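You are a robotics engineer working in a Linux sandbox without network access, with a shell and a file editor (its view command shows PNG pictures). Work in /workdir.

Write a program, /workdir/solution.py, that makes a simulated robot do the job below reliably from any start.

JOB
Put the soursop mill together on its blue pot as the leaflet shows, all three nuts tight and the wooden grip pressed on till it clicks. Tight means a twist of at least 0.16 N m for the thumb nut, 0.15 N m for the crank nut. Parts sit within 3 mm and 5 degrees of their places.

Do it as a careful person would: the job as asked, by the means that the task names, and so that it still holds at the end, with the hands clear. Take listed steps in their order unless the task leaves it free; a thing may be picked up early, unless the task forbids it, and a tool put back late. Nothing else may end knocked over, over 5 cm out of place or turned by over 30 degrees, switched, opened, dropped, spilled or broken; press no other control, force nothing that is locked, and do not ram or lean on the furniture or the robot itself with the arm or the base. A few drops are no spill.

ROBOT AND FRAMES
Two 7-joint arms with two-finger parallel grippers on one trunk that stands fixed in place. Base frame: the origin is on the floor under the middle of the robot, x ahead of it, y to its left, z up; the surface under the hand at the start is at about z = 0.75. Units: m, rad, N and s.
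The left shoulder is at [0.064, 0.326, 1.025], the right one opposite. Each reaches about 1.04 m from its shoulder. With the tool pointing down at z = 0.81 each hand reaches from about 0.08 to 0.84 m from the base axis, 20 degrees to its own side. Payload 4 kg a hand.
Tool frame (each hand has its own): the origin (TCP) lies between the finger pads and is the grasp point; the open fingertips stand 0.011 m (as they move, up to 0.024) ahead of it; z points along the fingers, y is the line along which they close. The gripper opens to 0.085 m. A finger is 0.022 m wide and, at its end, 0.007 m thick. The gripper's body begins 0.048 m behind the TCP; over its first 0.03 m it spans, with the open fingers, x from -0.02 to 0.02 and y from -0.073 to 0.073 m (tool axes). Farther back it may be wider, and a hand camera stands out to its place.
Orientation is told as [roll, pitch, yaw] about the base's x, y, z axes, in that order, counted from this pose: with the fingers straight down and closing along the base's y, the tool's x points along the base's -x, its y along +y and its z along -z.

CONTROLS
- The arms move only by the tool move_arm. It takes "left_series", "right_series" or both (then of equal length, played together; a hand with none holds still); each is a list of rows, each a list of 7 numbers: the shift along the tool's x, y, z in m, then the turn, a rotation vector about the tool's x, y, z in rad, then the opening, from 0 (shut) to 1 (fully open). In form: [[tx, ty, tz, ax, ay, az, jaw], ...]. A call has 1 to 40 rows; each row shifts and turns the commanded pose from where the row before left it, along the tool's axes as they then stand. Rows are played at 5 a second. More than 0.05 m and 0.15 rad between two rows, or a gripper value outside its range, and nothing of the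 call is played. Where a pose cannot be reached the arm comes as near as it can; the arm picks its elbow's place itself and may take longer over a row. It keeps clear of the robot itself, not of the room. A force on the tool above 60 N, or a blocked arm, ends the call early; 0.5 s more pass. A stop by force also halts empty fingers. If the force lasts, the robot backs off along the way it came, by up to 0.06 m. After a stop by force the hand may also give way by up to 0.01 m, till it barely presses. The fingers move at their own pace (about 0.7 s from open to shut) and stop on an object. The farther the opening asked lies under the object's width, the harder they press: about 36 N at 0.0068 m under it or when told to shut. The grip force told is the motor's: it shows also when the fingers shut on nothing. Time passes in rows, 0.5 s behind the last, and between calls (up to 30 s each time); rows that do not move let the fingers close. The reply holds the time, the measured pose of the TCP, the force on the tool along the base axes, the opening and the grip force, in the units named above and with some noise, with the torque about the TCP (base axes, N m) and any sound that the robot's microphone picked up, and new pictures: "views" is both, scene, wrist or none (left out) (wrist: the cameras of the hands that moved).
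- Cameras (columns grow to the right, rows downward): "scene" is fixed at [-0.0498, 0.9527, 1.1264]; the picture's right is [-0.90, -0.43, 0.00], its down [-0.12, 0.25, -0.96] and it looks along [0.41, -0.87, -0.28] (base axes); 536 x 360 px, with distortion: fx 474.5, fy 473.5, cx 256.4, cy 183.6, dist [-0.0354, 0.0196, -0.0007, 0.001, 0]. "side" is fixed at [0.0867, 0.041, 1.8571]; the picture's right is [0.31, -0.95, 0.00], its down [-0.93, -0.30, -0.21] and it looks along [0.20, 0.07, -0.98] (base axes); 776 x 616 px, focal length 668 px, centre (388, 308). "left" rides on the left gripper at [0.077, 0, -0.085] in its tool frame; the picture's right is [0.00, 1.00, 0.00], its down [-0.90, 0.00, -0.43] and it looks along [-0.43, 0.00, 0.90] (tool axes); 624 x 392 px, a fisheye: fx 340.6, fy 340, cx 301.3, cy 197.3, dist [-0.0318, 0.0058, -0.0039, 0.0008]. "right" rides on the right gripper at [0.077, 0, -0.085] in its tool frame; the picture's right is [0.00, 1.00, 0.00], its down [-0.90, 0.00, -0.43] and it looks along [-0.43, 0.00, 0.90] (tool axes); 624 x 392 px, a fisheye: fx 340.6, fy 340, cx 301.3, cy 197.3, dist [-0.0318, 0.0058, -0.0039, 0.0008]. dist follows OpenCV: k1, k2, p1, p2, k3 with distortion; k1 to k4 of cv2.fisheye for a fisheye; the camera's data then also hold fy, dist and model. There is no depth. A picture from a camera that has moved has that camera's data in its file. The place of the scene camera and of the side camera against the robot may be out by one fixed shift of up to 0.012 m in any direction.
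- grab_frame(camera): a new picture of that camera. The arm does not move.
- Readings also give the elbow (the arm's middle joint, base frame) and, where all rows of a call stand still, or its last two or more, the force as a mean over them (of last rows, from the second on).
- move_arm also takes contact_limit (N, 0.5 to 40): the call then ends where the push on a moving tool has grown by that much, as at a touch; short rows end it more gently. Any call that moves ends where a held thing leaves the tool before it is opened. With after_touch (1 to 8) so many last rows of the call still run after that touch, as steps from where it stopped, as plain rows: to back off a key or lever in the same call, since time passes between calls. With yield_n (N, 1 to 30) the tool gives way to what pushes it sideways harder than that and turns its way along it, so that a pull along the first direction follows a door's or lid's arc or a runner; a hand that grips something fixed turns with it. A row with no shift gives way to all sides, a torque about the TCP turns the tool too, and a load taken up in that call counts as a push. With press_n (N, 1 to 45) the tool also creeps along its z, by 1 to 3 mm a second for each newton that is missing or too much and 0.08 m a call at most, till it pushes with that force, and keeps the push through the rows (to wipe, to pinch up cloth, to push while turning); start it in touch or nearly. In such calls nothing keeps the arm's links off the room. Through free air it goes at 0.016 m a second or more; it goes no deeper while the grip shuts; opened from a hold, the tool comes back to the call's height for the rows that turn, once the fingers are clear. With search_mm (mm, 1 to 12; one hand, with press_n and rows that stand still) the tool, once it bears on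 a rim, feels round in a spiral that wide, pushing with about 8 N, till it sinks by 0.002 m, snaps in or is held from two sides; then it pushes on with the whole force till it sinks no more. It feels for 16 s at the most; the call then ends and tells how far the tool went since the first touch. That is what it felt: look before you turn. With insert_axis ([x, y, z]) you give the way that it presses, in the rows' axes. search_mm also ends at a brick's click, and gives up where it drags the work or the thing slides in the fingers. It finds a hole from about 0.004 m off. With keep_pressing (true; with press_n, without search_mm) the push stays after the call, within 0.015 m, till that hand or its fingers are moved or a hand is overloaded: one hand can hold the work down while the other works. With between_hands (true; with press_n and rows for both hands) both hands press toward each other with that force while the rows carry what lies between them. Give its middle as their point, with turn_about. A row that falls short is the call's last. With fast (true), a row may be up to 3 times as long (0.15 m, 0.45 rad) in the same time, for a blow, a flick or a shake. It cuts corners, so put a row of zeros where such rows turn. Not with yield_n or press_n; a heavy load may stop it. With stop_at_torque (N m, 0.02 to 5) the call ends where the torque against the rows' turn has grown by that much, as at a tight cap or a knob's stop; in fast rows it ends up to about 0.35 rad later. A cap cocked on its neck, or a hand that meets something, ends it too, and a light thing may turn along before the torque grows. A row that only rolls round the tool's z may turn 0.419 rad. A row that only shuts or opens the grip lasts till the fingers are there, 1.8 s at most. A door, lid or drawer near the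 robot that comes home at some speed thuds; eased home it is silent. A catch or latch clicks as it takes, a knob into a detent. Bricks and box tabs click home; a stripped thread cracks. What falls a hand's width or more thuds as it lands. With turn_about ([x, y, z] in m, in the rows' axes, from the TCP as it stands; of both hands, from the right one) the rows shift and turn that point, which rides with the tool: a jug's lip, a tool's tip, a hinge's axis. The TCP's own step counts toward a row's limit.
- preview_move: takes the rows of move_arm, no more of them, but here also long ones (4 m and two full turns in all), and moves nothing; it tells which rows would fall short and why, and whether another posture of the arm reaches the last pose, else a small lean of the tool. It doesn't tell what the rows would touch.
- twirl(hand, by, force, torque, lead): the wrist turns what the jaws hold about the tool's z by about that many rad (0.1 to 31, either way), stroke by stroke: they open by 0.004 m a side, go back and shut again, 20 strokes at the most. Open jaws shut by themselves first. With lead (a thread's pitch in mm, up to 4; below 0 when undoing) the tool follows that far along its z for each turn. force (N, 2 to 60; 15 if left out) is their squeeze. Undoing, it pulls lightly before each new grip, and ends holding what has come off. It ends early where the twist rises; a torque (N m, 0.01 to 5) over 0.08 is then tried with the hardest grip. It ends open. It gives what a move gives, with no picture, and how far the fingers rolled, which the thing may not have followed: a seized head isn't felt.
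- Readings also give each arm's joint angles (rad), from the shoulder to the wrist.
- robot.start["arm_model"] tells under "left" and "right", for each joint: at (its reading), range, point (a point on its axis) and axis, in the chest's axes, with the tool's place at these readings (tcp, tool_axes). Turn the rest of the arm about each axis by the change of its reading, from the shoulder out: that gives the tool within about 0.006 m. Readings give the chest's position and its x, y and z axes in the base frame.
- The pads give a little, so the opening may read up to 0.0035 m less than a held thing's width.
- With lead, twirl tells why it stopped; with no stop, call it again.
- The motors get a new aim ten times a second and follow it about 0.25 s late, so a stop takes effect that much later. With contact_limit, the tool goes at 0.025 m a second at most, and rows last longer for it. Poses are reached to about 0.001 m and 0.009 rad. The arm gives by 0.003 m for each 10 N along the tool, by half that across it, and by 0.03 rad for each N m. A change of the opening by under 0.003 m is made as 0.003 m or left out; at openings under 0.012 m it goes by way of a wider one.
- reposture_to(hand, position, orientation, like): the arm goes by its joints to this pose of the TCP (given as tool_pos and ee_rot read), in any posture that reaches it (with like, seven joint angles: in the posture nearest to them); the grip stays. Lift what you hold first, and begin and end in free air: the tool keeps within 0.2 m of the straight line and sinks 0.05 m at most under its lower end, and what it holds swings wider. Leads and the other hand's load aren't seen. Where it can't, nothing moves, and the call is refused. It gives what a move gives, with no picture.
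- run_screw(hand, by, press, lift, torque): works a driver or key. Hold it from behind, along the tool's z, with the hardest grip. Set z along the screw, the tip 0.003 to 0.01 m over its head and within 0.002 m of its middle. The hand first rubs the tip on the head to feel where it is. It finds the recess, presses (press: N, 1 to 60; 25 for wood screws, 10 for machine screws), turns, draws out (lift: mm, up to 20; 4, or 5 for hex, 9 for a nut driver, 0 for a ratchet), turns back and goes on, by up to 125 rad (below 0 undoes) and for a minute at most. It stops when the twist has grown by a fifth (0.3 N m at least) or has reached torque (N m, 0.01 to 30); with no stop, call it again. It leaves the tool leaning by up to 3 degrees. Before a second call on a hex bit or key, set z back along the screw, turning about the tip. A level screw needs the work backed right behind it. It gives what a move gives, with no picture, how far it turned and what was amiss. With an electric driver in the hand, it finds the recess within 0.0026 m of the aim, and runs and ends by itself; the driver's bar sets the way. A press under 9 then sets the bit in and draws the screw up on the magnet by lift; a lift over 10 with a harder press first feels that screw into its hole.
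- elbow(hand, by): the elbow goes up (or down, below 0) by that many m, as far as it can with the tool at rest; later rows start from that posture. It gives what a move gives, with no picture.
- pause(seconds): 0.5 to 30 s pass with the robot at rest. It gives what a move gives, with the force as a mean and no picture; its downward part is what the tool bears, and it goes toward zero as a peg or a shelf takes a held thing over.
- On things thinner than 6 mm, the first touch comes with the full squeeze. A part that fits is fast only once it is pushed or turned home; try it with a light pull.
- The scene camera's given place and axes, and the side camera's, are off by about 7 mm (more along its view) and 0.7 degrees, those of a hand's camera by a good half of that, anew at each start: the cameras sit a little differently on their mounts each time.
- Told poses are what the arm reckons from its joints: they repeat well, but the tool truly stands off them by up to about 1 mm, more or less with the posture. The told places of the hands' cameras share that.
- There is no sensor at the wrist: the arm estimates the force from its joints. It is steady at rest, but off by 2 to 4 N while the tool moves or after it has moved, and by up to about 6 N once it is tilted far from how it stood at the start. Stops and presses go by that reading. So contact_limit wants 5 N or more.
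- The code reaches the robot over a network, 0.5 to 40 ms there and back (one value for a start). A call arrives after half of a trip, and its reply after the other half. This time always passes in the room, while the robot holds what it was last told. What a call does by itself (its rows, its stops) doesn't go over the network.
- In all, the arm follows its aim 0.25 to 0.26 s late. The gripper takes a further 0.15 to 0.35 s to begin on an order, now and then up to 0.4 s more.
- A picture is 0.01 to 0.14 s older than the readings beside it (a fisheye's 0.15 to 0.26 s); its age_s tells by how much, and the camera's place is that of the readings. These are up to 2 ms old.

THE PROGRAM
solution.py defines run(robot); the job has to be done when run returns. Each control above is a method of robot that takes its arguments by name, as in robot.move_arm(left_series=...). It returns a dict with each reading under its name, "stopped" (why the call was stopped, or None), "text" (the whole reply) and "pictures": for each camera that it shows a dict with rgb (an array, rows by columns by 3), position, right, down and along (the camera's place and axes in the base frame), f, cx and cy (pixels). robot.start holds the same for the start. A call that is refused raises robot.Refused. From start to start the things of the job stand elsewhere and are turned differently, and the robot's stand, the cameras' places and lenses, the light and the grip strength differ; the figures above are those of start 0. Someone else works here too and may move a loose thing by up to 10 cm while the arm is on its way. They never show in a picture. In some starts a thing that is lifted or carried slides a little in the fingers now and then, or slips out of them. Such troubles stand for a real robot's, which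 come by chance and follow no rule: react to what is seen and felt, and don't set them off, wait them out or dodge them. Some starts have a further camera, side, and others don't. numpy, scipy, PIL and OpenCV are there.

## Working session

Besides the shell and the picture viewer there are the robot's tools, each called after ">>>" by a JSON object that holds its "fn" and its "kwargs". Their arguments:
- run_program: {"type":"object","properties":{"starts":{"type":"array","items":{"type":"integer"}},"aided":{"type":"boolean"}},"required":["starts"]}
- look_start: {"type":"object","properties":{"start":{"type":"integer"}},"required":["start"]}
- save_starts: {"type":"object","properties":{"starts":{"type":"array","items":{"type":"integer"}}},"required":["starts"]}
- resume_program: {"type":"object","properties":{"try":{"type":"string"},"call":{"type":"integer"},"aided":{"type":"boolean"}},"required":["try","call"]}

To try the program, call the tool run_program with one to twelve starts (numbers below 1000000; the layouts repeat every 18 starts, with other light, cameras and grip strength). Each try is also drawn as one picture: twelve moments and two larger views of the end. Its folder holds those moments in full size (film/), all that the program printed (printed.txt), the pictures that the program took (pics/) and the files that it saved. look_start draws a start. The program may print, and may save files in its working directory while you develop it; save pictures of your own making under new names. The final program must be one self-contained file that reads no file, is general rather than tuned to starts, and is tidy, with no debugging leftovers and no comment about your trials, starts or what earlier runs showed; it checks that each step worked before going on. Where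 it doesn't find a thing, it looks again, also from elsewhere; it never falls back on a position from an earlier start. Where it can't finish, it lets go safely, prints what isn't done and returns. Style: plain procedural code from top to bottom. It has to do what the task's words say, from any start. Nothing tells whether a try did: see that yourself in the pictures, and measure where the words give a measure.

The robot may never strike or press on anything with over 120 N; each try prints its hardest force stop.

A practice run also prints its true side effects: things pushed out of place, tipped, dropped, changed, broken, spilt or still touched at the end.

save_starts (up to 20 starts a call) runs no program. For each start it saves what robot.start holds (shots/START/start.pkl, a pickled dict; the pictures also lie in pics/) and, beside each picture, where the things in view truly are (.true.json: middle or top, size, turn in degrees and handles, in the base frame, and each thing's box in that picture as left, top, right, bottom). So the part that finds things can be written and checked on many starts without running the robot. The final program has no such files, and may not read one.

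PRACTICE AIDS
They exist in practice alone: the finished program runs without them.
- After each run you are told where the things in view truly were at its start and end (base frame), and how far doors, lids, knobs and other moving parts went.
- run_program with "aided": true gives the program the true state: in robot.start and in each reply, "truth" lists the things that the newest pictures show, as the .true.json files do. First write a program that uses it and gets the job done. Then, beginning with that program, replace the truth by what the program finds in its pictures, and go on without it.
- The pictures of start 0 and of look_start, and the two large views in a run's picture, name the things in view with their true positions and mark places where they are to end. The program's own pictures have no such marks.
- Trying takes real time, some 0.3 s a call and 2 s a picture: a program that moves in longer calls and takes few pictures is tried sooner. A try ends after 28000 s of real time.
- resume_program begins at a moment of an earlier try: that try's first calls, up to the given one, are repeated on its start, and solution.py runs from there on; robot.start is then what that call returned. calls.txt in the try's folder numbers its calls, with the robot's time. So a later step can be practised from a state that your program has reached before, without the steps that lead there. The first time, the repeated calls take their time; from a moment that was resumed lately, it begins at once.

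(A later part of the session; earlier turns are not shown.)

```bash
cd /workdir && cat src/f_arm.py src/g_look.py
```

```text
# ---------------------------------------------------------------- arms

DOWN = pose(turn=(0, np.pi, 0))
OPEN = 0.085
WRIST = 0.3094
CAMERA_SLANT = 0.4448
CAMERA = pose([0.0769, 0, -0.0844], (0, -CAMERA_SLANT, 0)) @ pose(turn=UP * np.pi / 2)


def note(reply):
    S.now.update(reply)
    return reply


def reading(hand, name):
    return np.array(S.now[f"{hand}_{name}"], float)


def lose_aim(hand):
    """After a call that moves the hand by its own lights, its pose has to stand in for its aim."""
    S.aim[hand], S.samples[hand] = tool(hand), 0


def tool(hand):
    """The measured pose of the TCP."""
    turn = Rotation.from_euler("xyz", reading(hand, "ee_rot")).as_matrix()
    return pose(reading(hand, "tool_pos"), turn @ DOWN[:3, :3])


def down_at(position, yaw=np.pi):
    return pose(position, UP * yaw) @ DOWN


HOME = {"left": down_at([0.36, 0.5, 1.15]), "right": down_at([0.36, -0.36, 1.15])}
EASY = np.array([0.2, 0.0, 1.2])  # a part is easy to stand up when its top points here


def other(hand):
    return HANDS[hand == "left"]


def width_of(hand):
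    return float(reading(hand, "grip_width"))


def reach_of_tips(width):
    """How far the fingertips stand ahead of the TCP at this opening."""
    return np.sqrt(0.05715 ** 2 - (width / 2 - 0.0049) ** 2) - 0.0321


def forward(hand, joints):
    """The tool's pose, and a point and the direction of each joint's axis."""
    model = S.arms[hand]
    R, t = np.eye(3), np.zeros(3)
    points, axes = [], []
    for axis, point, change in zip(model["axis"], model["point"], joints - model["at"]):
        points.append(R @ point + t)
        axes.append(R @ axis)
        R = R @ cv2.Rodrigues(axis * change)[0]
        t = points[-1] - R @ point
    chest = np.array(S.now["chest position"])
    return pose(R @ model["tcp"] + t + chest, R @ model["tool_axes"].T), np.array(points) + chest, np.array(axes)


def solve_joints(hand, goal, joints, free=np.ones(7)):
    """The joint angles that reach the goal with the least change, or None."""
    for _ in range(20):
        T, points, axes = forward(hand, joints)
        error = np.r_[goal[:3, 3] - T[:3, 3], 0.3 * turn_of(goal @ inv(T))]
        if np.abs(error).max() < 2e-4:
            return joints
        J = np.c_[np.cross(axes, T[:3, 3] - points), 0.3 * axes].T * free
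        step = J.T @ np.linalg.solve(J @ J.T + 2e-5 * np.eye(6), error)
        joints = joints + step * min(1.0, 0.6 / np.abs(step).max())
    return None


def links(points):
    """Points along the arm, given those of its joints."""
    return np.vstack([np.linspace(points[1], points[3], 8), np.linspace(points[3], points[5], 6), points[6]])


def allowed(hand, joints, margin=0.08):
    """Within the joints' ranges, with the elbow high, and the links off the wall, the trunk and the resting arm."""
    low, high = S.arms[hand]["range"].T
    if joints is None or (joints < low + margin).any() or (joints > high - margin).any():
        return False
    points = forward(hand, joints)[1]
    return (points[3:, 1].min() > S.wall + 0.075 and points[3:6, 2].min() > TABLE + 0.15 and points[5, 0] > 0.15
            and np.linalg.norm(links(points)[:, None] - S.resting[other(hand)], axis=2).min() > 0.09 + margin)


def shoulder(hand):
    return S.arms[hand]["point"][1] + S.now["chest position"]


def in_reach(hand, T):
    return 0.25 < np.linalg.norm(apply(T, -UP * WRIST) - shoulder(hand)) < 0.7325


def posture(hand, goal):
    """(strain, joints) of an easy elbow-up posture for the goal, or None."""
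    if not in_reach(hand, goal):
        return None
    wrist = apply(goal, -UP * WRIST) - shoulder(hand)
    best = None
    for swivel in (0.0, 0.5, -0.5, 1.0, -1.0):
        if best and best[0] < abs(swivel) + 0.3:
            break
        seed = np.array([azimuth(wrist) * S.arms[hand]["axis"][0, 2], 0.6, swivel, 1.4, 0.0, 1.1, 0.0])
        seed[6] = -turn_of(inv(forward(hand, seed)[0]) @ goal)[2]
        found = solve_joints(hand, goal, seed, np.array([1, 1, 0, 1, 1, 1, 1]))
        if found is None:
            continue
        for joints in (wrap(found), wrap(found * [1, 1, 1, 1, 1, -1, 1] + [0, 0, 0, 0, np.pi, 0, np.pi])):
            strain = (abs(swivel) + 0.5 * abs(joints[4]) + 4 * max(0, 0.35 - abs(joints[5]))
                      + 2 * max(0, abs(joints[6]) - 2.4) + 2 * max(0, 0.45 - joints[3]))
            if allowed(hand, joints) and (best is None or strain < best[0]):
                best = (strain, joints)
    return best


def between(A, B, count):
    """Even steps from A (left out) to B."""
    turn = turn_of(B @ inv(A))
    return [shifted(turned(A, turn * s, A[:3, 3]), (B[:3, 3] - A[:3, 3]) * s) for s in np.arange(1, count + 1) / count]


def step_count(A, B, shift=0.04, turn=0.13):
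    return int(max(1, np.ceil(gap(A, B) / shift), np.ceil(np.linalg.norm(turn_of(inv(A) @ B)) / turn)))


def follow(hand, joints, goal):
    """The joints at the end of a straight move to the goal, or None if the arm cannot keep to it."""
    start = forward(hand, joints)[0]
    for T in between(start, goal, step_count(start, goal, 0.06, 0.3)):
        joints = solve_joints(hand, T, joints)
        if not allowed(hand, joints, 0.04):
            return None
    return joints


# ---------------------------------------------------------------- keeping clear

def hand_boxes(width):
    """Boxes (low corner, high corner) around the half of the hand with y > 0, in the tool's frame."""
    y, tip = width / 2 / MM, reach_of_tips(width) / MM
    return MM * np.array([
        [[-11, y, tip - 38], [11, y + 7.5, tip]],
        [[-11, y, tip - 38], [11, y + 14, tip - 10]],
        [[-19, y, tip - 55], [19, y + 28, tip - 32]],
        [[-20, y * 0.8, -70], [20, max(y + 33, 54), tip - 52]],
        [[-20, 0, -100], [20, 64 + y / 4.5, -48]],
        [[-44, 0, -320], [44, 44, -70]],
        [[55, 0, -125], [100, 20, -66]],
        [[0, 0, -180], [95, 50, -120]]])


def hand_points(width, count=2):
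    """A lattice of points in each of the hand's boxes, on both of its sides."""
    shares = np.indices([count] * 3).reshape(3, -1).T / (count - 1)
    low, high = hand_boxes(width).transpose(1, 0, 2)[:, :, None]
    half = low + shares * (high - low)
    return np.stack([half, half * [1, -1, 1]], 1)


def floor_under(points, margin=0.002):
    """The height of the table, or of a board that is taken as wider by the margin, under each point."""
    height = np.full(len(points), TABLE)
    for name in BOARDS:
        if name in S.places:
            height[(np.abs(apply(inv(S.places[name]), points)[:, :2]) < np.add([0.154, 0.134], margin)).all(1)] = BOARD
    return height


def obstacles(*left_out):
    """Points on all the things whose places are known."""
    clouds = [apply(T, PARTS[name].cloud) for name, T in S.places.items() if name not in left_out + BOARDS]
    return np.vstack(clouds + [np.zeros((1, 3))])


def distance_to_hand(T, width, points):
    local = apply(inv(T), points)
    local = local[(np.abs(local[:, :2]) < 0.15).all(1) & (local[:, 2] < 0.08)]
    local[:, 1] = np.abs(local[:, 1])
    boxes = hand_boxes(width)
    outside = np.maximum(np.maximum(boxes[:, None, 0] - local, local - boxes[:, None, 1]), 0)
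    return np.sqrt((outside ** 2).sum(2).min(initial=0.05 ** 2))


def clearance(T, width, points):
    """The least distance from the hand at T to the points, the wall and the table."""
    outer = apply(T, hand_points(width).reshape(-1, 3))
    return min(distance_to_hand(T, width, points), outer[:, 1].min() - S.wall, (outer[:, 2] - floor_under(outer)).min())


def way_is_clear(hand, poses, margin=0.012):
    """Whether the hand, with what it holds, keeps off everything at each of the poses."""
    points = np.r_[obstacles(), apply(tool(other(hand)), hand_points(width_of(other(hand)), 5).reshape(-1, 3))]
    for T in poses:
        if clearance(T, width_of(hand), points) < margin:
            return False
        if S.held[hand]:
            load = apply(T @ S.held[hand].pose, PARTS[S.held[hand].name].cloud)
            near = points[(np.abs(points - load.mean(0)) < np.ptp(load, axis=0) + 0.03).all(1)]
            if load[:, 2].min() < BOARD + margin or len(near) and cKDTree(near).query(load[::3])[0].min() < margin:
                return False
    return True


# ---------------------------------------------------------------- moving

def check_load(hand):
    """Make sure that what the hand has taken is still between its fingers."""
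    load = S.held[hand]
    if load and (width_of(hand) < max(0.5 * load.width, 0.001) or "left the tool" in (S.now["stopped"] or "")):
        S.held[hand] = None
        raise Trouble(f"the {load.name} slipped out of the fingers")


def play(hand, poses, **options):
    """Take the hand through the poses, one row each. Returns why it was stopped, or None."""
    for first in range(0, len(poses), 40):
        rows = []
        for T in poses[first:first + 40]:
            step = inv(S.aim[hand]) @ T
            rows.append([*map(float, step[:3, 3]), *map(float, turn_of(step)), float(S.opening[hand] / OPEN)])
            S.aim[hand] = T
        reply = note(S.robot.move_arm(**{hand + "_series": rows}, views="none", **options))
        if reply["stopped"] or "press_n" in options or "yield_n" in options:
            lose_aim(hand)
        check_load(hand)
        if reply["stopped"]:
            return reply["stopped"]
    return None


def move(hand, goal, step=0.04, **options):
    """A straight move, with a short last row, which the arm follows most exactly. Returns why it was stopped."""
    start = S.aim[hand]
    count, fine = step_count(start, goal, step), step_count(start, goal, 0.004, 0.04)
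    poses = between(start, goal, count)
    if fine > 2 * count:
        poses.insert(-1, between(start, goal, fine)[-2])
    return play(hand, poses, **options)


def rest(seconds=0.5):
    note(S.robot.pause(seconds=seconds))


def glide(hand, goal, step=0.04):
    """A straight move through free air, ending at rest. The readings refine the aim, which is not told."""
    stopped = move(hand, goal, step)
    if stopped:
        raise Trouble(f"the {hand} hand met something: {stopped}")
    rest()
    S.samples[hand] = min(S.samples[hand] + 1, 4)
    S.aim[hand] = between(goal, tool(hand), S.samples[hand])[0]
    if gap(goal, tool(hand)) > 0.005:
        S.aim[hand] = tool(hand)
        raise Trouble(f"the {hand} hand fell short of {goal[:3, 3].round(3)}")


def set_opening(hand, width):
    """Open or shut the fingers; returns the width that they come to."""
    S.opening[hand] = float(np.clip(width, 0, OPEN))
    play(hand, [S.aim[hand]] * 3)
    return width_of(hand)


def swing(hand, goal, first, last, splits=2):
    """Go to the goal by the joints, from the first posture to the last; in halves where the arm refuses the whole."""
    angles = Rotation.from_matrix(goal[:3, :3] @ DOWN[:3, :3]).as_euler("xyz")
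    try:
        reply = note(S.robot.reposture_to(hand=hand, position=goal[:3, 3].tolist(), orientation=angles.tolist(),
                                          like=last.tolist()))
    except S.robot.Refused:
        middle = (first + last) / 2
        return (splits > 0 and swing(hand, forward(hand, middle)[0], first, middle, splits - 1)
                and swing(hand, goal, middle, last, splits - 1))
    lose_aim(hand)
    check_load(hand)
    if reply["stopped"]:
        raise Trouble(f"the {hand} arm met something: {reply['stopped']}")
    return True


def travel(hand, goal):
    """Go to the goal in an easy posture, rising on the way as far as is needed; False if there is no clear way."""
    start, here = tool(hand), reading(hand, "joint angles")
    last = posture(hand, goal)
    if last is None:
        return False
    straight = follow(hand, here, goal) if step_count(start, goal) < 15 or gap(start, goal) < 0.1 else None
    if (straight is not None and np.abs(straight - last[1]).max() < 0.5
            and way_is_clear(hand, between(start, goal, 2 * step_count(start, goal))[:-1])):
        glide(hand, goal)
        return True
    for height in min(start[2, 3], goal[2, 3]) + np.array([0, 0.03, 0.06, 0.1, 0.14, 0.19, 0.25]):
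        raised, over = (shifted(T, UP * max(0, height - T[2, 3])) for T in (start, goal))
        first, second = follow(hand, here, raised), follow(hand, last[1], over)
        if gap(start, raised) < MM:
            first = here
        if first is None or second is None:
            continue
        way = np.linspace(first, second, int(np.abs(second - first).max() / 0.06) + 3)[1:-1]
        if not (all(allowed(hand, joints, 0) for joints in way[::4])
                and way_is_clear(hand, [forward(hand, joints)[0] for joints in way] + between(goal, over, 4))):
            continue
        if gap(start, raised) > MM:
            glide(hand, raised)
        if swing(hand, over, first, second):
            glide(hand, goal) if gap(goal, over) > MM else rest()
            return True
        start, here = tool(hand), reading(hand, "joint angles")
    return False


def go(hand, goal):
    """Travel to the goal, by way of the hand's resting place if need be."""
    if not (travel(hand, goal) or travel(hand, HOME[hand]) and travel(hand, goal)):
        raise Trouble(f"no clear way for the {hand} hand to {goal[:3, 3].round(3)}")


def park(hand):
    if gap(tool(hand), HOME[hand]) > 0.02:
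        go(hand, HOME[hand])


def begin(robot):
    S.robot, S.now = robot, dict(robot.start)
    S.arms = {hand: {key: np.array(value, float) for key, value in robot.start["arm_model"][hand].items()}
              for hand in HANDS}
    S.aim = {hand: tool(hand) for hand in HANDS}
    S.samples = {hand: 0 for hand in HANDS}
    S.opening = {hand: OPEN for hand in HANDS}
    S.held = {hand: None for hand in HANDS}
    S.mount = {hand: np.eye(4) for hand in HANDS}
    S.places, S.mounted, S.fast, S.wrong, S.wall = {}, [], [], [], -0.49
    S.before, S.troubled = None, False
    S.resting = {hand: np.zeros((1, 3)) for hand in HANDS}
    S.resting = {hand: links(forward(hand, posture(hand, HOME[hand])[1])[1]) for hand in HANDS}


# ---------------------------------------------------------------- looking

def mask_fingers(view, width):
    """Mark the pixels that the hand's own fingers hide."""
    for points in hand_points(width, 3)[:5].reshape(10, -1, 3):
        pixels = np.round(project(view, apply(view.tool, points))).astype(np.int32)
        cv2.fillConvexPoly(view.usable, cv2.convexHull(pixels), 0)
    view.usable[view.rgb.max(2) == 0] = 0
    view.usable = cv2.erode(view.usable, np.ones((5, 5), np.uint8), borderValue=0)


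def without(view, things):
    """The view without the pixels that show these (name, pose)s."""
    covered = np.zeros_like(view.usable)
    for name, T in things:
        part = PARTS[name]
        front = ((apply(inv(T), view.pose[:3, 3]) - part.triangles[:, 0]) * part.normals).sum(1) > 0
        for triangle in np.round(project(view, apply(T, part.triangles[front]))).astype(np.int32):
            cv2.fillConvexPoly(covered, triangle, 1)
    return SimpleNamespace(**{**vars(view), "usable": view.usable * (1 - cv2.dilate(covered, np.ones((5, 5))))})


def painted_out(views, *kept):
    """The views without the known things, save those named."""
    return [without(view, [thing for thing in S.places.items() if thing[0] not in kept + BOARDS]) for view in views]


def look(hand):
    """A view through the camera of the hand, which has to be at rest."""
    view = make_view(S.robot.grab_frame(camera=hand)["pictures"][hand], tool(hand), S.mount[hand])
    mask_fingers(view, width_of(hand))
    return view


def aimed_at(target, yaw, slant, distance):
    """The tool pose at which the camera looks at the target, at this slant from the vertical."""
    T = down_at((0, 0, 0), yaw) @ pose(turn=(0, CAMERA_SLANT - slant, 0))
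    camera = T @ CAMERA
    return shifted(T, target - camera[:3, 2] * distance - camera[:3, 3])


def look_at(hand, target, viewpoints, distance):
    """Views of the target from as near each (yaw, slant) as the arm and the room allow."""
    changes = sorted(((a, b, c) for a in (0, 0.35, -0.35, 0.7, -0.7) for b in (0, 0.2, -0.2, 0.4, -0.4)
                      for c in (0, 0.025, 0.05, 0.09)), key=lambda x: abs(x[0]) + 1.5 * abs(x[1]) + 9 * x[2])
    views = []
    for yaw, slant in viewpoints:
        for turn, lean, farther in changes:
            T = aimed_at(target, yaw + turn, slant + lean, distance + farther)
            if way_is_clear(hand, [T], 0.015) and travel(hand, T):
                views.append(look(hand))
                break
    return views


def circle(hand, target, distance):
    """Views from three sides with the hand upright over the target, so that the camera's errors cancel."""
    park(other(hand))
    if S.opening[hand] < 0.07:
        set_opening(hand, OPEN)
    yaws = np.pi + np.array([-1.5, 0, 1.5]) * np.sign(tool(hand)[1, 0] or 1) * -1
    return look_at(hand, target, [(yaw, CAMERA_SLANT) for yaw in yaws], distance)


def survey(hand, again=0):
    """Views of the hand's half of the table from above; each time again, from other places."""
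    park(other(hand))
    side, views = 1 if hand == "left" else -1, []
    for x, y in ((0.36, 0.36), (0.58, 0.36), (0.58, 0.18), (0.56, 0.0), (0.36, 0.12)):
        target = [x, 0.05 + side * y, TABLE] + heading(2.4 * again) * [0.02, 0.06, 0] * (again > 0)
        if travel(hand, aimed_at(target, np.pi, 0.15, 0.39)):
            views.append(look(hand))
    return views


def calibrate(hand, overviews):
    """Measure how the camera sits on the hand, by the pot's rim; returns whether the views agree."""
    park(other(hand))
    tour = np.radians([(90, 5), (90, 40), (180, 30), (270, 40), (270, 5)])
    views = look_at(hand, apply(S.places["pot"], UP * 0.068), tour, 0.2)
    S.places["pot"], S.mount[hand] = fit_mount(hand, S.places["pot"], views)
    for view in overviews:
        view.pose = view.tool @ CAMERA @ S.mount[hand]
    agreeing = [view for view in overviews if match("rim", S.places["pot"], [view], spread=3) > 0.3]
    S.places["pot"], S.mount[hand] = fit_mount(hand, S.places["pot"], views + agreeing)
    for view in overviews:
        view.pose = view.tool @ CAMERA @ S.mount[hand]
    return len(views) >= 3 and min(match("rim", S.places["pot"], [view]) for view in views) > 0.35
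```

```bash
cd /workdir && cat src/h_find.py src/i_grasp.py
```

```text
# ---------------------------------------------------------------- how a part lies

WAYS = {  # degrees: the tilts at which a part rests on a flat top, others at which it may be found, and its spins
    "left board": ([0], [], range(-32, 33, 4)), "right board": ([0], [], range(-32, 33, 4)),
    "leaflet": ([0], [], range(-24, 25, 2)), "hopper": ([0], [], range(0, 180, 6)),
    "sieve": ([0], [10, 20], [0]), "rotor": ([0], [15, 30, 45, 105], range(0, 180, 15)),
    "spring": ([0, 90], [], [0]), "bush": ([0, 90], [15, 30, 45, 65], [0]), "bar": ([0], [], range(0, 180, 5)),
    "first thumb nut": ([0, 180], [25, 45, 65, 90, 135], [0]), "second thumb nut": ([0, 180], [25, 45, 65, 90, 135], [0]),
    "crank": ([0, 90], [18, 36, 165], range(0, 360, 12)), "crank nut": ([0], [25, 45, 65, 90, 140, 170], [0, 30]),
    "grip": ([0, 85], [68, 102], [0]),
}


def lying_poses(name, lean):
    """Poses in which the part may lie on the plane z = 0 at this tilt, with its middle over the origin."""
    part, poses = PARTS[name], []
    for way in np.linspace(0, 2 * np.pi, max(1, round(24 * np.sin(lean))), endpoint=False):
        for spin in np.radians(WAYS[name][2]):
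            T = pose(turn=heading(way) * lean) @ pose(turn=UP * spin)
            height = apply(T, part.cloud)[:, 2]
            if name != "crank" or np.ptp(height) < 0.045:
                poses.append(shifted(T, -apply(T, part.middle) * [1, 1, 0] - UP * min(0, height.min())))
    return poses


def edge_field(view, blur):
    """The view's edge directions, spread over the pixels near them."""
    field = cv2.GaussianBlur(view.edges * view.usable[..., None], (0, 0), blur)
    return field / (np.hypot(field[..., :1], field[..., 1:]) + np.float32(0.5 / blur + 0.1))


def best_shifted(part, poses, views, step, reach, heights, keep):
    """The few of the poses that suit the views best, each shifted to where it suits them best."""
    side = np.arange(-round(reach / step), round(reach / step) + 1) * step
    shifts = np.stack(np.meshgrid(side, side, heights), -1).reshape(-1, 3)
    middle = apply(poses[0], part.middle)
    fields = [edge_field(view, max(0.8, 0.8 * step * view.focal[0] / np.linalg.norm(middle - view.pose[:3, 3])))
              for view in views]
    moves = [project(view, middle + shifts) - project(view, middle) for view in views]
    found = []
    for T in poses:
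        scores = []
        for view, field, move in zip(views, fields, moves):
            index, weights = contour(part, T, view, 48)
            pixels, n = pixels_and_normals(view, apply(T, part.points[index]), part.tangents[index] @ T[:3, :3].T)
            wanted = np.c_[n[:, 0] ** 2 - n[:, 1] ** 2, 2 * n[:, 0] * n[:, 1]] * (weights / (weights.sum() + 0.1))[:, None]
            scores.append(sample(field, pixels + move[:, None]).reshape(len(move), -1) @ wanted.ravel())
        scores = np.sqrt(np.maximum(scores, 0) + 0.05).sum(0)
        found.append((scores.max(), shifted(T, shifts[scores.argmax()])))
    return [T for _, T in sorted(found, key=lambda x: -x[0])[:keep]]


def misfit(name, T):
    """How far the part at T would float over all that could bear it, or be sunk in the table or a board."""
    points = apply(T, PARTS[name].cloud)
    height = (points[:, 2] - floor_under(points, -0.003)).min()
    if height < 0.003:
        return -height
    return min(height, cKDTree(points).query(obstacles(name), distance_upper_bound=0.02)[0].min())


def merit(name, T, views):
    """How well the pose suits every one of the views, and what the part lies on."""
    scores = [match(name, T, [view]) for view in views]
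    return (match(name, T, views) + np.mean(np.sqrt(scores)) ** 2) / 2 - 15 * max(0, misfit(name, T) - 0.003)


def scan(name, views, point, reach, levels=(TABLE, BOARD, RAILS)):
    """(merit, pose) of the part's likeliest pose with its middle near the point, at or a little over a level."""
    part, (resting, leaning, _) = PARTS[name], WAYS[name]
    step = float(np.clip(part.radius / 12, 0.0015, 0.008))
    spread = max(1.5, 1.2 * step * max(view.focal[0] / np.linalg.norm(point - view.pose[:3, 3]) for view in views))

    def fitted(poses, tipping, bonus=0.0):
        slack = [0.01, 0.01, 0.0003 + tipping / 30, tipping, tipping, 0.3]
        poses = [fit(name, T, views, slack, np.geomspace(spread, 1, 7)) for T in poses]
        return max(((merit(name, T, views) + bonus, T) for T in poses), key=lambda x: x[0])

    found = []
    for lean in resting + leaning:
        poses = [shifted(T, [point[0], point[1], levels[0]]) for T in lying_poses(name, np.radians(lean))]
        if lean in leaning:
            found.append(fitted(best_shifted(part, poses, views, step, reach, np.arange(0, 0.013, 0.004), 3), 0.3))
        for level in levels * (lean in resting):
            found.append(fitted(best_shifted(part, poses, views, step, reach, [level - levels[0]], 2), 0.002, 0.05))
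    best = max(found, key=lambda x: x[0])
    if leaning:
        middle, tips = apply(best[1], part.middle), np.radians(np.arange(-18, 19, 6))
        poses = [turned(best[1], best[1][:3, :3] @ [a, b, 0], middle) for a in tips for b in tips]
        found.append(fitted(best_shifted(part, poses, views, step / 2, 2.5 * step, step * np.arange(-2.5, 2.6, 0.5), 4), 0.3))
    return max(found, key=lambda x: x[0])


def recognise(name, views, point, reach):
    """As scan, but of less merit where the other kind of brass part suits the views better."""
    score, T = scan(name, views, point, reach)
    rival = {"bush": "first thumb nut", "first thumb nut": "bush", "second thumb nut": "bush"}.get(name)
    if rival and score > 0.3 and rival not in S.mounted and (name == "bush" or rival not in S.places):
        score -= 2 * max(0, scan(rival, views, apply(T, PARTS[name].middle), 0.005)[0] - score)
    if name in ("spring", "bush") and T[:3, 2] @ (EASY - T[:3, 3]) < 0:
        T = T @ pose(2 * PARTS[name].middle, (0, np.pi, 0))
    if len(WAYS[name][2]) == 1:
        T = spun(T, azimuth(T[2, :2]))
    return score, T


# ---------------------------------------------------------------- where the parts are

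CELL = 0.002
GRID = np.stack(np.meshgrid(np.arange(0.2, 0.92, CELL), np.arange(-0.8, 0.7, CELL), indexing="ij"), -1)


def cells_at(z):
    return np.dstack([GRID, np.full(GRID.shape[:2], z)])


def ramp(value, low, high):
    return np.clip((value - low) / (high - low), 0, 1)


def tones(rgb):
    """Logarithms of red over green, of green over blue, and of brightness."""
    r, g, b = np.log(rgb + 8).transpose(2, 0, 1)
    return np.dstack([r - g, g - b, np.maximum(np.maximum(r, g), b)])


def likeness(view, look_of):
    """For each pixel, how much it has this look (0 to 1). Colours are judged against the table's wood."""
    tone = tones(view.smooth)
    pixels = project(view, cells_at(TABLE)[65:300:4, 150:690:4])
    table = sample(tone, pixels[in_sight(view, pixels)])
    warm = table[(table[:, 0] > 0.12) & (table[:, 0] < 0.45)]
    red, yellow, light = (tone - (np.median(warm, axis=0) if len(warm) > 20 else [0.24, 0.32, 5.0])).transpose(2, 0, 1)
    grey = ramp(-red, 0.04, 0.14) * ramp(-yellow, 0.0, 0.12)
    slope = np.sqrt(sum(cv2.Sobel(tone, cv2.CV_32F, *order, scale=1 / 8) ** 2 for order in ((1, 0), (0, 1))) @ np.ones(3, np.float32))
    shade = cv2.medianBlur(np.uint8(np.clip(light * 80 + 150, 0, 255)), 31) / 80 - 150 / 80 - light
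    alone = ramp(-cv2.blur(grey, (41, 41)), -0.55, -0.3)
    return {"busy": ramp(slope, 0.015, 0.06),
            "metal": ramp(slope, 0.015, 0.06) * cv2.dilate(grey, np.ones((3, 3))),
            "pale": grey * ramp(light, -0.3, -0.05) * ramp(red, -0.5, -0.35),
            "dark": grey * ramp(-light, 0.2, 0.6),
            "steel": grey * np.maximum(ramp(shade, 0.0, 0.3), alone) * ramp(cv2.blur(slope, (3, 3)), 0.02, 0.08),
            "navy": ramp(-yellow, 0.2, 0.4) * ramp(-light, 0.1, 0.5),
            "blue": ramp(-yellow, 0.45, 0.6) * ramp(-red, 0.35, 0.5),
            "red": ramp(red, 0.4, 0.7),
            "brown": ramp(red - 0.3 * yellow, 0.04, 0.12) * ramp(-red, -0.45, -0.3),
            "brass": ramp(yellow - 1.5 * red, 0.12, 0.35) * ramp(yellow, -0.15, 0.05)}[look_of]


def seen_from_above(views, images, z):
    """The mean of the images, redrawn on the level plane at height z, and how well each cell of it is seen."""
    total, weight = 0, 0
    for view, image in zip(views, images):
        pixels, rays = project(view, cells_at(z)), cells_at(z) - view.pose[:3, 3]
        good = in_sight(view, pixels) * ramp(-unit(rays)[..., 2], 0.5, 0.85)
        total, weight = total + sample(image, pixels) * good, weight + good
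    return (total / (weight + 1e-6)).astype(np.float32), np.minimum(weight * 3, 1).astype(np.float32)


def off_board_edges(z):
    cells = cells_at(z).reshape(-1, 3)
    return (floor_under(cells, -0.006) == floor_under(cells, 0.008)).reshape(GRID.shape[:2])


def find_table(views):
    """The cells of the table's top before the leaflet. The wall stands at its right edge."""
    busy, seen = seen_from_above(views, [likeness(view, "busy") for view in views], TABLE)
    x, y = GRID[..., 0], GRID[..., 1]
    middle = S.places["right board"][:2, 3]
    edges = []
    for axis, span in enumerate((np.abs(y - middle[1] - 0.35) < 0.5, np.abs(x - middle[0] - 0.05) < 0.2)):
        weight = seen * span * off_board_edges(TABLE)
        line, share = GRID[..., axis].mean(1 - axis), (busy * weight).sum(1 - axis) / (weight.sum(1 - axis) + 10)
        edges.append(max(line[(share > 0.6) & (line < middle[axis] - 0.13)], default=middle[axis] - 0.2))
    S.wall = edges[1] - 0.008
    return ((x > edges[0] + 0.004) & (y > edges[1] + 0.004) & (y < edges[1] + 1.23)
            & (apply(inv(S.places["leaflet"]), cells_at(TABLE))[..., 0] < -0.105))


def contrast(value, seen, outline):
    """For each cell, by how much the value is greater inside an outline laid on it than just around that."""
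    means = []
    for kernel in (outline <= 0, (outline > 0) & (outline < 0.012)):
        total, weight = (cv2.filter2D(image, -1, kernel / kernel.sum(), borderType=0) for image in (value * seen, seen))
        means.append(total / (0.5 + 0.5 * weight))
    return cv2.GaussianBlur(means[0] - 0.7 * means[1], (0, 0), 1)


SIGNS = {  # a thing's look, the height at which that shows, and where: half sides of an oblong, radii from and to around it
    "pot": ("navy", 0.818, 0, 0, 0.073, 0.081), "leaflet": ("pale", TABLE, 0.012, 0.21, 0, 0),
    "left board": ("pale", BOARD, 0.154, 0.134, 0, 0), "right board": ("pale", BOARD, 0.154, 0.134, 0, 0),
    "hopper": ("metal", 0.8235, 0, 0, 0.075, 0.085), "sieve": ("metal", 0.761, 0, 0, 0, 0.046),
    "rotor": ("red", 0.768, 0, 0, 0, 0.045), "bar": ("blue", 0.772, 0.1, 0.012, 0, 0),
    "grip": ("brown", 0.771, 0, 0, 0, 0.016), "crank nut": ("dark", 0.769, 0, 0, 0, 0.013),
    "bush": ("brass", 0.763, 0, 0, 0, 0.011), "first thumb nut": ("brass", 0.769, 0, 0, 0, 0.012),
    "second thumb nut": ("brass", 0.769, 0, 0, 0, 0.012), "spring": ("steel", 0.767, 0, 0, 0, 0.009),
    "crank": ("metal", 0.768, 0.028, 0, 0, 0.017),
}


def likely_spots(name, views, where):
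    """(likelihood, pose on the table)s, the likeliest first, at which the views show something with the thing's look."""
    look_of, z, a, b, inner, outer = SIGNS[name]
    value, seen = seen_from_above(views, [likeness(view, look_of) for view in views], z)
    if look_of == "metal":
        seen *= off_board_edges(z)
    if look_of in ("metal", "steel"):
        big = obstacles(name, *(set(PARTS) - {"pot", "hopper", "rotor", "bar"}))
        seen *= (cKDTree(big[:, :2]).query(GRID, distance_upper_bound=0.008)[0] > 1) * ndimage.binary_erosion(where, iterations=4)
    size = np.hypot(a, b) + outer
    x, y = (np.indices([2 * round(size / CELL) + 15] * 2) - round(size / CELL) - 7) * CELL
    yaws = np.radians([spin for spin in WAYS[name][2] if spin < 180] if a else [0])
    away = [np.hypot(np.maximum(abs(x * c + y * s) - a, 0), np.maximum(abs(y * c - x * s) - b, 0)) for c, s, _ in map(heading, yaws)]
    scores = np.array([contrast(value, seen, np.maximum(inner - d, d - outer)) for d in away]) * where
    score = scores.max(0)
    peaks = (score == ndimage.maximum_filter(score, int(max(size, 0.02) / CELL) | 1)) & (score > max(0.02, 0.5 * score.max()))
    return [(score[i, j] / score.max(), pose([*GRID[i, j], TABLE], UP * yaws[scores[:, i, j].argmax()]))
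            for i, j in sorted(np.argwhere(peaks), key=lambda ij: -score[tuple(ij)])]


def best_views(views, point, count=3):
    """The views that show the point best."""
    def quality(view):
        ring = point + 0.02 * np.array([heading(a) for a in range(6)] + [np.zeros(3)])
        return in_sight(view, project(view, ring)).mean() / np.linalg.norm(point - view.pose[:3, 3]) ** 2

    return [view for view in sorted(views, key=quality, reverse=True)[:count] if quality(view) > 0]


def middle_of(name):
    return apply(S.places[name], PARTS[name].middle)


def take_stock(views, wanted=None, afresh=False):
    """Find each loose part, the wanted one first, that is not known or no longer where it was."""
    loose = sorted((name for name in SIGNS if name in SEATS and name not in S.mounted), key=lambda name: name != wanted)
    for name in loose:
        if name in S.places and (afresh and PARTS[name].radius < 0.045
                                 or match(name, S.places[name], best_views(views, middle_of(name)), spread=2) < 0.3):
            del S.places[name]
    for name in (name for name in loose if name not in S.places):
        unexplained, best = painted_out(views), 0.0
        for likely, spot in likely_spots(name, unexplained, S.table)[:5]:
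            point = apply(spot, UP * (SIGNS[name][1] - TABLE))
            own_side = (point[1] > S.places["pot"][1, 3]) == (SEATS[name][0] == "left")
            near, bonus = best_views(unexplained, point), 0.5 * likely * (name != "bush") + 0.35 * own_side
            if near and best < bonus + 0.55 and not any(n == name and np.hypot(*(point - p)[:2]) < 0.02 for n, p in S.wrong):
                score, T = recognise(name, near, point, 0.008 + 0.4 * min(PARTS[name].radius, 0.05))
                if score > 0.25 and score + bonus > best:
                    best, S.places[name] = score + bonus, T


def find_fittings(views):
    """Find the boards, the leaflet and the table's edges; returns whether they were seen."""
    x, y = (GRID - S.places["pot"][:2, 3]).transpose(2, 0, 1)
    for name, where in zip((*BOARDS, "leaflet"), (y > 0.15, y < -0.15, (x > 0.09) & (np.abs(y) < 0.25))):
        spots = likely_spots(name, views, where & (x < 0.1 + 0.3 * (name == "leaflet")))
        if not spots:
            return False
        S.places[name] = spots[0][1] @ pose([0.085, 0, 0]) if name == "leaflet" else fit(
            name, spots[0][1], views, [0.01, 0.01, 1e-4, 1e-4, 1e-4, 0.1], (6, 5, 4, 3, 2, 1.5, 1))
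    S.places["stands"] = S.places["right board"]
    S.table = find_table(painted_out(views))
    return all(match(name, S.places[name], best_views(views, middle_of(name))) > 0.2 for name in BOARDS)


def look_round():
    """Find the pot, set the cameras right by it, and find everything else."""
    for again in range(3):
        overviews = {hand: survey(hand, again) for hand in HANDS}
        views = overviews["left"] + overviews["right"]
        spots = likely_spots("pot", views, (np.abs(GRID - [0.53, 0.03]) < [0.25, 0.35]).all(2))
        if spots:
            S.places["pot"] = spots[0][1]
            if all(calibrate(hand, overviews[hand]) for hand in HANDS[::-1]) and find_fittings(views):
                take_stock(views)
                return True
    raise Trouble("the pot and the boards were not made out")


def locate(hand, name):
    """Measure from close by how a loose part and its neighbours lie; search the table if it is not there."""
    for again in range(4):
        if name in S.places:
            point, distance = middle_of(name), 0.14 + 0.9 * PARTS[name].radius
            views = circle(hand, point, distance)
            if len(views) < 2:
                views += circle(other(hand), point, distance)
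            score, T = recognise(name, painted_out(views, name), point, 0.012) if views else (0, None)
            if score > 0.33:
                S.places[name] = T
                for near in neighbours(name, 0.05):
                    if match(near, S.places[near], painted_out(views, near)) < 0.4:
                        score, T = recognise(near, painted_out(views, near), middle_of(near), 0.008)
                        S.places[near] = T if score > 0.4 else S.places[near]
                return
            del S.places[name]
            S.wrong.append((name, point))
        take_stock(survey(other(hand), again) + survey(hand, again), name, again > 0)
    S.wrong.clear()
    raise Trouble(f"the {name} was not found")


def neighbours(name, within):
    """The loose parts that lie within this distance of a part, the nearest first."""
    own = cKDTree(apply(S.places[name], PARTS[name].cloud))
    distance = {near: own.query(apply(T, PARTS[near].cloud))[0].min() for near, T in S.places.items()
                if near in SEATS and near not in S.mounted and near != name}
    return [near for near in sorted(distance, key=distance.get) if distance[near] < within]


# ---------------------------------------------------------------- taking and letting go

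def grasps(width, z, depths, x=0.0, spins=range(0, 360, 15), leans=range(0, 91, 15), radius=0.0, slant=0.0, cost=0.0):
    """Ways to close the fingers on a point of a part (mm, degrees), with the tips a depth beyond it."""
    found = []
    for spin in np.radians(spins):
        point = pose([x * MM, 0, z * MM], UP * spin) @ pose([0, radius * MM, 0], [-np.radians(slant), 0, 0]) @ DOWN
        for lean in np.radians(sorted({*leans, *-np.array(leans)})):
            for depth in depths:
                G = point @ pose(turn=(0, lean, 0)) @ pose(UP * (depth * MM - reach_of_tips(width * MM)))
                found.append(SimpleNamespace(pose=G, width=width * MM, cost=cost + 0.1 * (depths[0] - depth)))
    return found


GRASPS = {
    "hopper": grasps(3.5, 55, [10], leans=[0], radius=74.5, slant=26.8),
    "sieve": grasps(16, 12, [6.5, 3], leans=[0, 15]),
    "rotor": grasps(10, 70, [12]),
    "spring": grasps(17.8, 11, [4, 1.5, -0.5]),
    "bush": grasps(22.4, 4.5, [3, 1.5, -1]),
    "bar": grasps(23.7, 3, [2.5, 1.2], spins=[0, 180], leans=[0, 15]),
    "first thumb nut": grasps(25, 10.7, [5.5, 3.5, 1]),
    "crank": [grasp for x in (10, 22, 34) for grasp in grasps(20.8, 6, [4.5, 2, 0], x, [0, 180], [0, 15, 30], cost=x / 50)]
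    + [grasp for slant in (90, -90) for grasp in grasps(12, 6, [5, 2], 25, [0, 180], [0, 15], slant=slant)]
    + grasps(8, 23, [2, 0.5], PIN / MM, [90, 270], [45, 60], cost=1),
    "crank nut": grasps(28.6, 9, [5, 3, 1]),
    "grip": grasps(26.8, 31, [8, 5, 2]),
}
GRASPS["second thumb nut"] = GRASPS["first thumb nut"]


def backed(T, by):
    return T @ pose(-UP * by)


def opening_for(name, T, grasp, points):
    """The widest opening, up to 10 mm a side, at which the fingers fit round the part at T, or None."""
    goal = T @ grasp.pose
    if clearance(goal, grasp.width, np.zeros((1, 3))) < 1.0 * MM:
        return None
    own = apply(T, PARTS[name].cloud)
    for room in (0.02, 0.013, 0.008):
        width = min(grasp.width + room, OPEN)
        if all(clearance(backed(goal, by), width, points) > 1.0 * MM
               and distance_to_hand(backed(goal, by), width, np.r_[own, points]) > 2 * MM for by in (0, 0.02, 0.04, 0.07)):
            if distance_to_hand(goal, grasp.width, points) > 2 * MM:
                return width
    return None


def best_goal(hand, name, grasp, width, goals, rise):
    """Of the (cost, pose) goals for a held part, the one that the hand reaches best; None if there is none."""
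    points, best, back = obstacles(name), (np.inf, None), inv(grasp)
    for cost, goal in sorted(((c + 0.3 * abs(azimuth((T @ back)[:3, 0])), T) for c, T in goals), key=lambda g: g[0]):
        T = goal @ back
        if best[0] < cost + 0.3:
            break
        if in_reach(hand, T) and min(clearance(shifted(T, UP * up), width + 0.008, points) for up in (0, 0.02, 0.05)) > 1.5 * MM:
            high = posture(hand, shifted(T, UP * rise))
            if high and cost + high[0] < best[0] and follow(hand, high[1], T) is not None:
                best = (cost + high[0], goal)
    return best[1]


def plan_pick(hand, name, goals, rise, most_lean):
    """(grasp, opening) by which the hand can take the part and also bring it to one of the goals, or None.

    At the goal the hand may lean by most_lean degrees.
    """
    T, points, best = S.places[name], obstacles(name), None
    options = []
    for grasp in GRASPS[name] if goals else ():
        here, lean = T @ grasp.pose, np.pi - tilt(goals[0][1] @ grasp.pose)
        if lean < np.radians(most_lean + 1) and here[2, 2] < -0.45 and in_reach(hand, here):
            options.append((grasp.cost + 2 * lean + 0.5 * (np.pi - tilt(here)) + 0.15 * abs(azimuth(here[:3, 0])), grasp))
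    for cost, grasp in sorted(options, key=lambda option: option[0]):
        if best and best[0] <= cost + 0.1:
            break
        opening = opening_for(name, T, grasp, points)
        high = opening and posture(hand, backed(T @ grasp.pose, 0.06))
        if not high or follow(hand, high[1], T @ grasp.pose) is None:
            continue
        cost += 0.5 * high[0] + 40 * (grasp.width + 0.02 - opening)
        if (best is None or cost < best[0]) and best_goal(hand, name, inv(grasp.pose), grasp.width, goals, rise) is not None:
            best = (cost, grasp, opening)
    return best and best[1:]


def free_places(name, hands, T):
    """(cost, pose)s, 3 mm up, at which the part can be put down tilted as at T, with room around it, for these hands."""
    part, points = PARTS[name], obstacles(name)
    outline = (part.cloud - part.middle) @ T[:3, :3].T
    radius = np.linalg.norm(outline[:, :2], axis=1).max()
    cells = cells_at(TABLE)[::6, ::6][ndimage.distance_transform_edt(S.table)[::6, ::6] * CELL > radius + 0.03]
    cells[:, 2] = floor_under(cells, radius + 0.012)
    low, tall = (cKDTree(points[(points[:, 2] > z) & (points[:, 2] < 0.95), :2]).query(cells[:, :2])[0] - radius
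                 for z in (0, TABLE + 0.055))
    room = np.minimum(np.minimum(low, tall / 2), (cells[:, 1] - S.wall) / 3.5)
    costs = 2 * np.linalg.norm(cells - apply(T, part.middle), axis=1) - 30 * np.minimum(room, 0.065)
    for hand in hands:
        costs += 15 * np.maximum(np.abs(np.linalg.norm(cells[:, :2] - shoulder(hand)[:2], axis=1) - 0.47) - 0.08, 0)
    costs += 20 * np.maximum(0.42 - cells[:, 0], 0) * (tilt(T) > 0.5)
    costs[(room < 0.02) | (cells[:, 2] != floor_under(cells, -radius - 0.006))] = np.inf
    places = []
    while len(places) < 60 and np.isfinite(costs).any():
        cost, cell = costs.min(), cells[costs.argmin()]
        for spin in np.arange(12) * np.pi / 6:
            place = pose(cell + UP * (0.003 - outline[:, 2].min()), UP * spin) @ pose(turn=T[:3, :3]) @ pose(-part.middle)
            places.append((cost - 2 * place[:2, 2] @ unit(EASY[:2] - cell[:2]), place))
        costs[np.linalg.norm(cells - cell, axis=1) < 0.07] = np.inf
    return places


def seen_in_hand(name, start, view):
    """How the view shows the part to sit in the fingers, how well that fits, and how many pixels it is from start."""
    own = SimpleNamespace(**{**vars(view), "pose": inv(view.tool) @ view.pose})
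    slack = [0.0005 + 0.003 * abs(view.tool[2, 0]), 0.0005, 0.003, 0.01, 0.05 if PARTS[name].radius > 0.035 else 0.01, 0.01]
    seen = fit(name, start, [own], slack, (8, 6, 4, 3, 2, 1.5, 1, 1), about=inv(start)[:3, 3])
    here, there = (project(own, apply(T, PARTS[name].cloud)) for T in (seen, start))
    return seen, match(name, seen, [own]), np.linalg.norm(here - there, axis=1).max()


def inspect(hand, view):
    """Allow for a slide of the held part since it was last seen; returns whether it still sits well."""
    load = S.held[hand]
    seen, score, pixels = seen_in_hand(load.name, load.seen, view)
    if pixels > 4:
        load.pose, load.seen = seen @ inv(load.seen) @ load.pose, seen
    return score > 0.25 and pixels < 25


def take(hand, name, grasp, opening):
    """Close the fingers on the part and lift it."""
    park(other(hand))
    set_opening(hand, opening)
    T = S.places[name]
    goal = T @ grasp.pose
    back = next((by for by in (0.04, 0.055, 0.07) if way_is_clear(hand, [backed(goal, by)])), 0.085)
    go(hand, backed(goal, back))
    views = painted_out([look(hand)], name)
    seen = fit(name, T, views, [0.004, 0.004, 0.0002, 0.003, 0.003, 0.01], (6, 4, 3, 2, 1.5, 1))
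    if gap(seen, T) > 0.003 or match(name, seen, views) < 0.2:
        raise Trouble(f"the {name} is no longer where it was")
    glide(hand, backed(goal, 0.022))
    if move(hand, goal, 0.004, contact_limit=8) and gap(tool(hand), goal) > 0.0015:
        raise Trouble(f"the fingers met something at the {name}")
    width = set_opening(hand, 0)
    if abs(width - grasp.width) > min(3 * MM, 0.7 * grasp.width):
        raise Trouble(f"the fingers missed the {name}")
    held = inv(tool(hand)) @ S.places.pop(name)
    held[1, 3] = inv(grasp.pose)[1, 3]
    S.held[hand] = SimpleNamespace(name=name, pose=held, width=width, seen=seen_in_hand(name, held, look(hand))[0])
    below = obstacles()
    below = below[np.linalg.norm(below[:, :2] - T[:2, 3], axis=1) < PARTS[name].radius]
    rise = max(0.05, below[:, 2].max(initial=0) - T[2, 3] + 0.02)
    play(hand, [shifted(goal, UP * up) for up in (0.002, 0.005, 0.01, 0.016)])
    glide(hand, shifted(goal, UP * rise), 0.02)


def carrying(hand, T):
    """The tool's pose at which the held part is at T."""
    return T @ inv(S.held[hand].pose)


def lower(hand, goal, step=0.0015, limit=6):
    """Bring the held part down until it bears; returns how far above the goal that is."""
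    move(hand, carrying(hand, shifted(goal, -UP * 0.002)), step, contact_limit=limit)
    return (tool(hand) @ S.held[hand].pose)[2, 3] - goal[2, 3]


def let_go(hand):
    load, S.held[hand] = S.held[hand], None
    set_opening(hand, load.width + 0.01)
    move(hand, backed(S.aim[hand], 0.01), 0.005)
    glide(hand, backed(S.aim[hand], 0.04), 0.02)


def set_down(hand, places):
    """Put the held part down at one of the free places."""
    load = S.held[hand]
    goal = best_goal(hand, load.name, load.pose, load.width, places, 0.05)
    if goal is None:
        raise Trouble(f"no place to set the {load.name} down")
    go(hand, carrying(hand, shifted(goal, UP * 0.05)))
    inspect(hand, look(hand))
    glide(hand, carrying(hand, shifted(goal, UP * 0.016)), 0.015)
    lower(hand, shifted(goal, -UP * 0.008), 0.002)
    S.places[load.name] = shifted(goal, -UP * 0.003)
    let_go(hand)


def rearrange(hand, name):
    """Stand the part where the hand can take it well, else lay it there, else move a neighbour."""
    for thing in [name] + neighbours(name, 0.04):
        T = S.places[thing]
        attitudes = [T] if thing == "rotor" and tilt(T) < 1 else [levelled(T), levelled(T, min(tilt(T), np.pi / 2))]
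        for carrier in (hand, other(hand)):
            for attitude in attitudes:
                places = free_places(thing, {hand, carrier}, attitude)
                plan = plan_pick(carrier, thing, places, 0.05, 60)
                if plan:
                    take(carrier, thing, *plan)
                    return set_down(carrier, places)
    raise Trouble(f"there is no way to take the {name}")


def fetch(hand, name, goals, rise):
    """Take the part in a way that suits its goals. One that is tipped, hemmed in or too far is put elsewhere first."""
    for _ in range(5):
        locate(hand, name)
        upright = tilt(S.places[name]) < np.radians({"sieve": 25, "rotor": 50, "crank": 12}.get(name, 8))
        if upright and name not in ("sieve", "rotor", "crank"):
            S.places[name] = levelled(S.places[name])
        plan = upright and plan_pick(hand, name, goals, rise, 0 if "nut" in name else 30)
        if plan:
            return take(hand, name, *plan)
        rearrange(hand, name)
    raise Trouble(f"the {name} could not be taken upright")


def stand_up(name):
    """Stand up a round part that lies on its side, before anything sets it rolling; returns whether it stood."""
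    if name not in S.places or tilt(S.places[name]) > 1:
        locate("right", name)
    if tilt(S.places[name]) < 1:
        return True
    rearrange("right", name)
    return False
```

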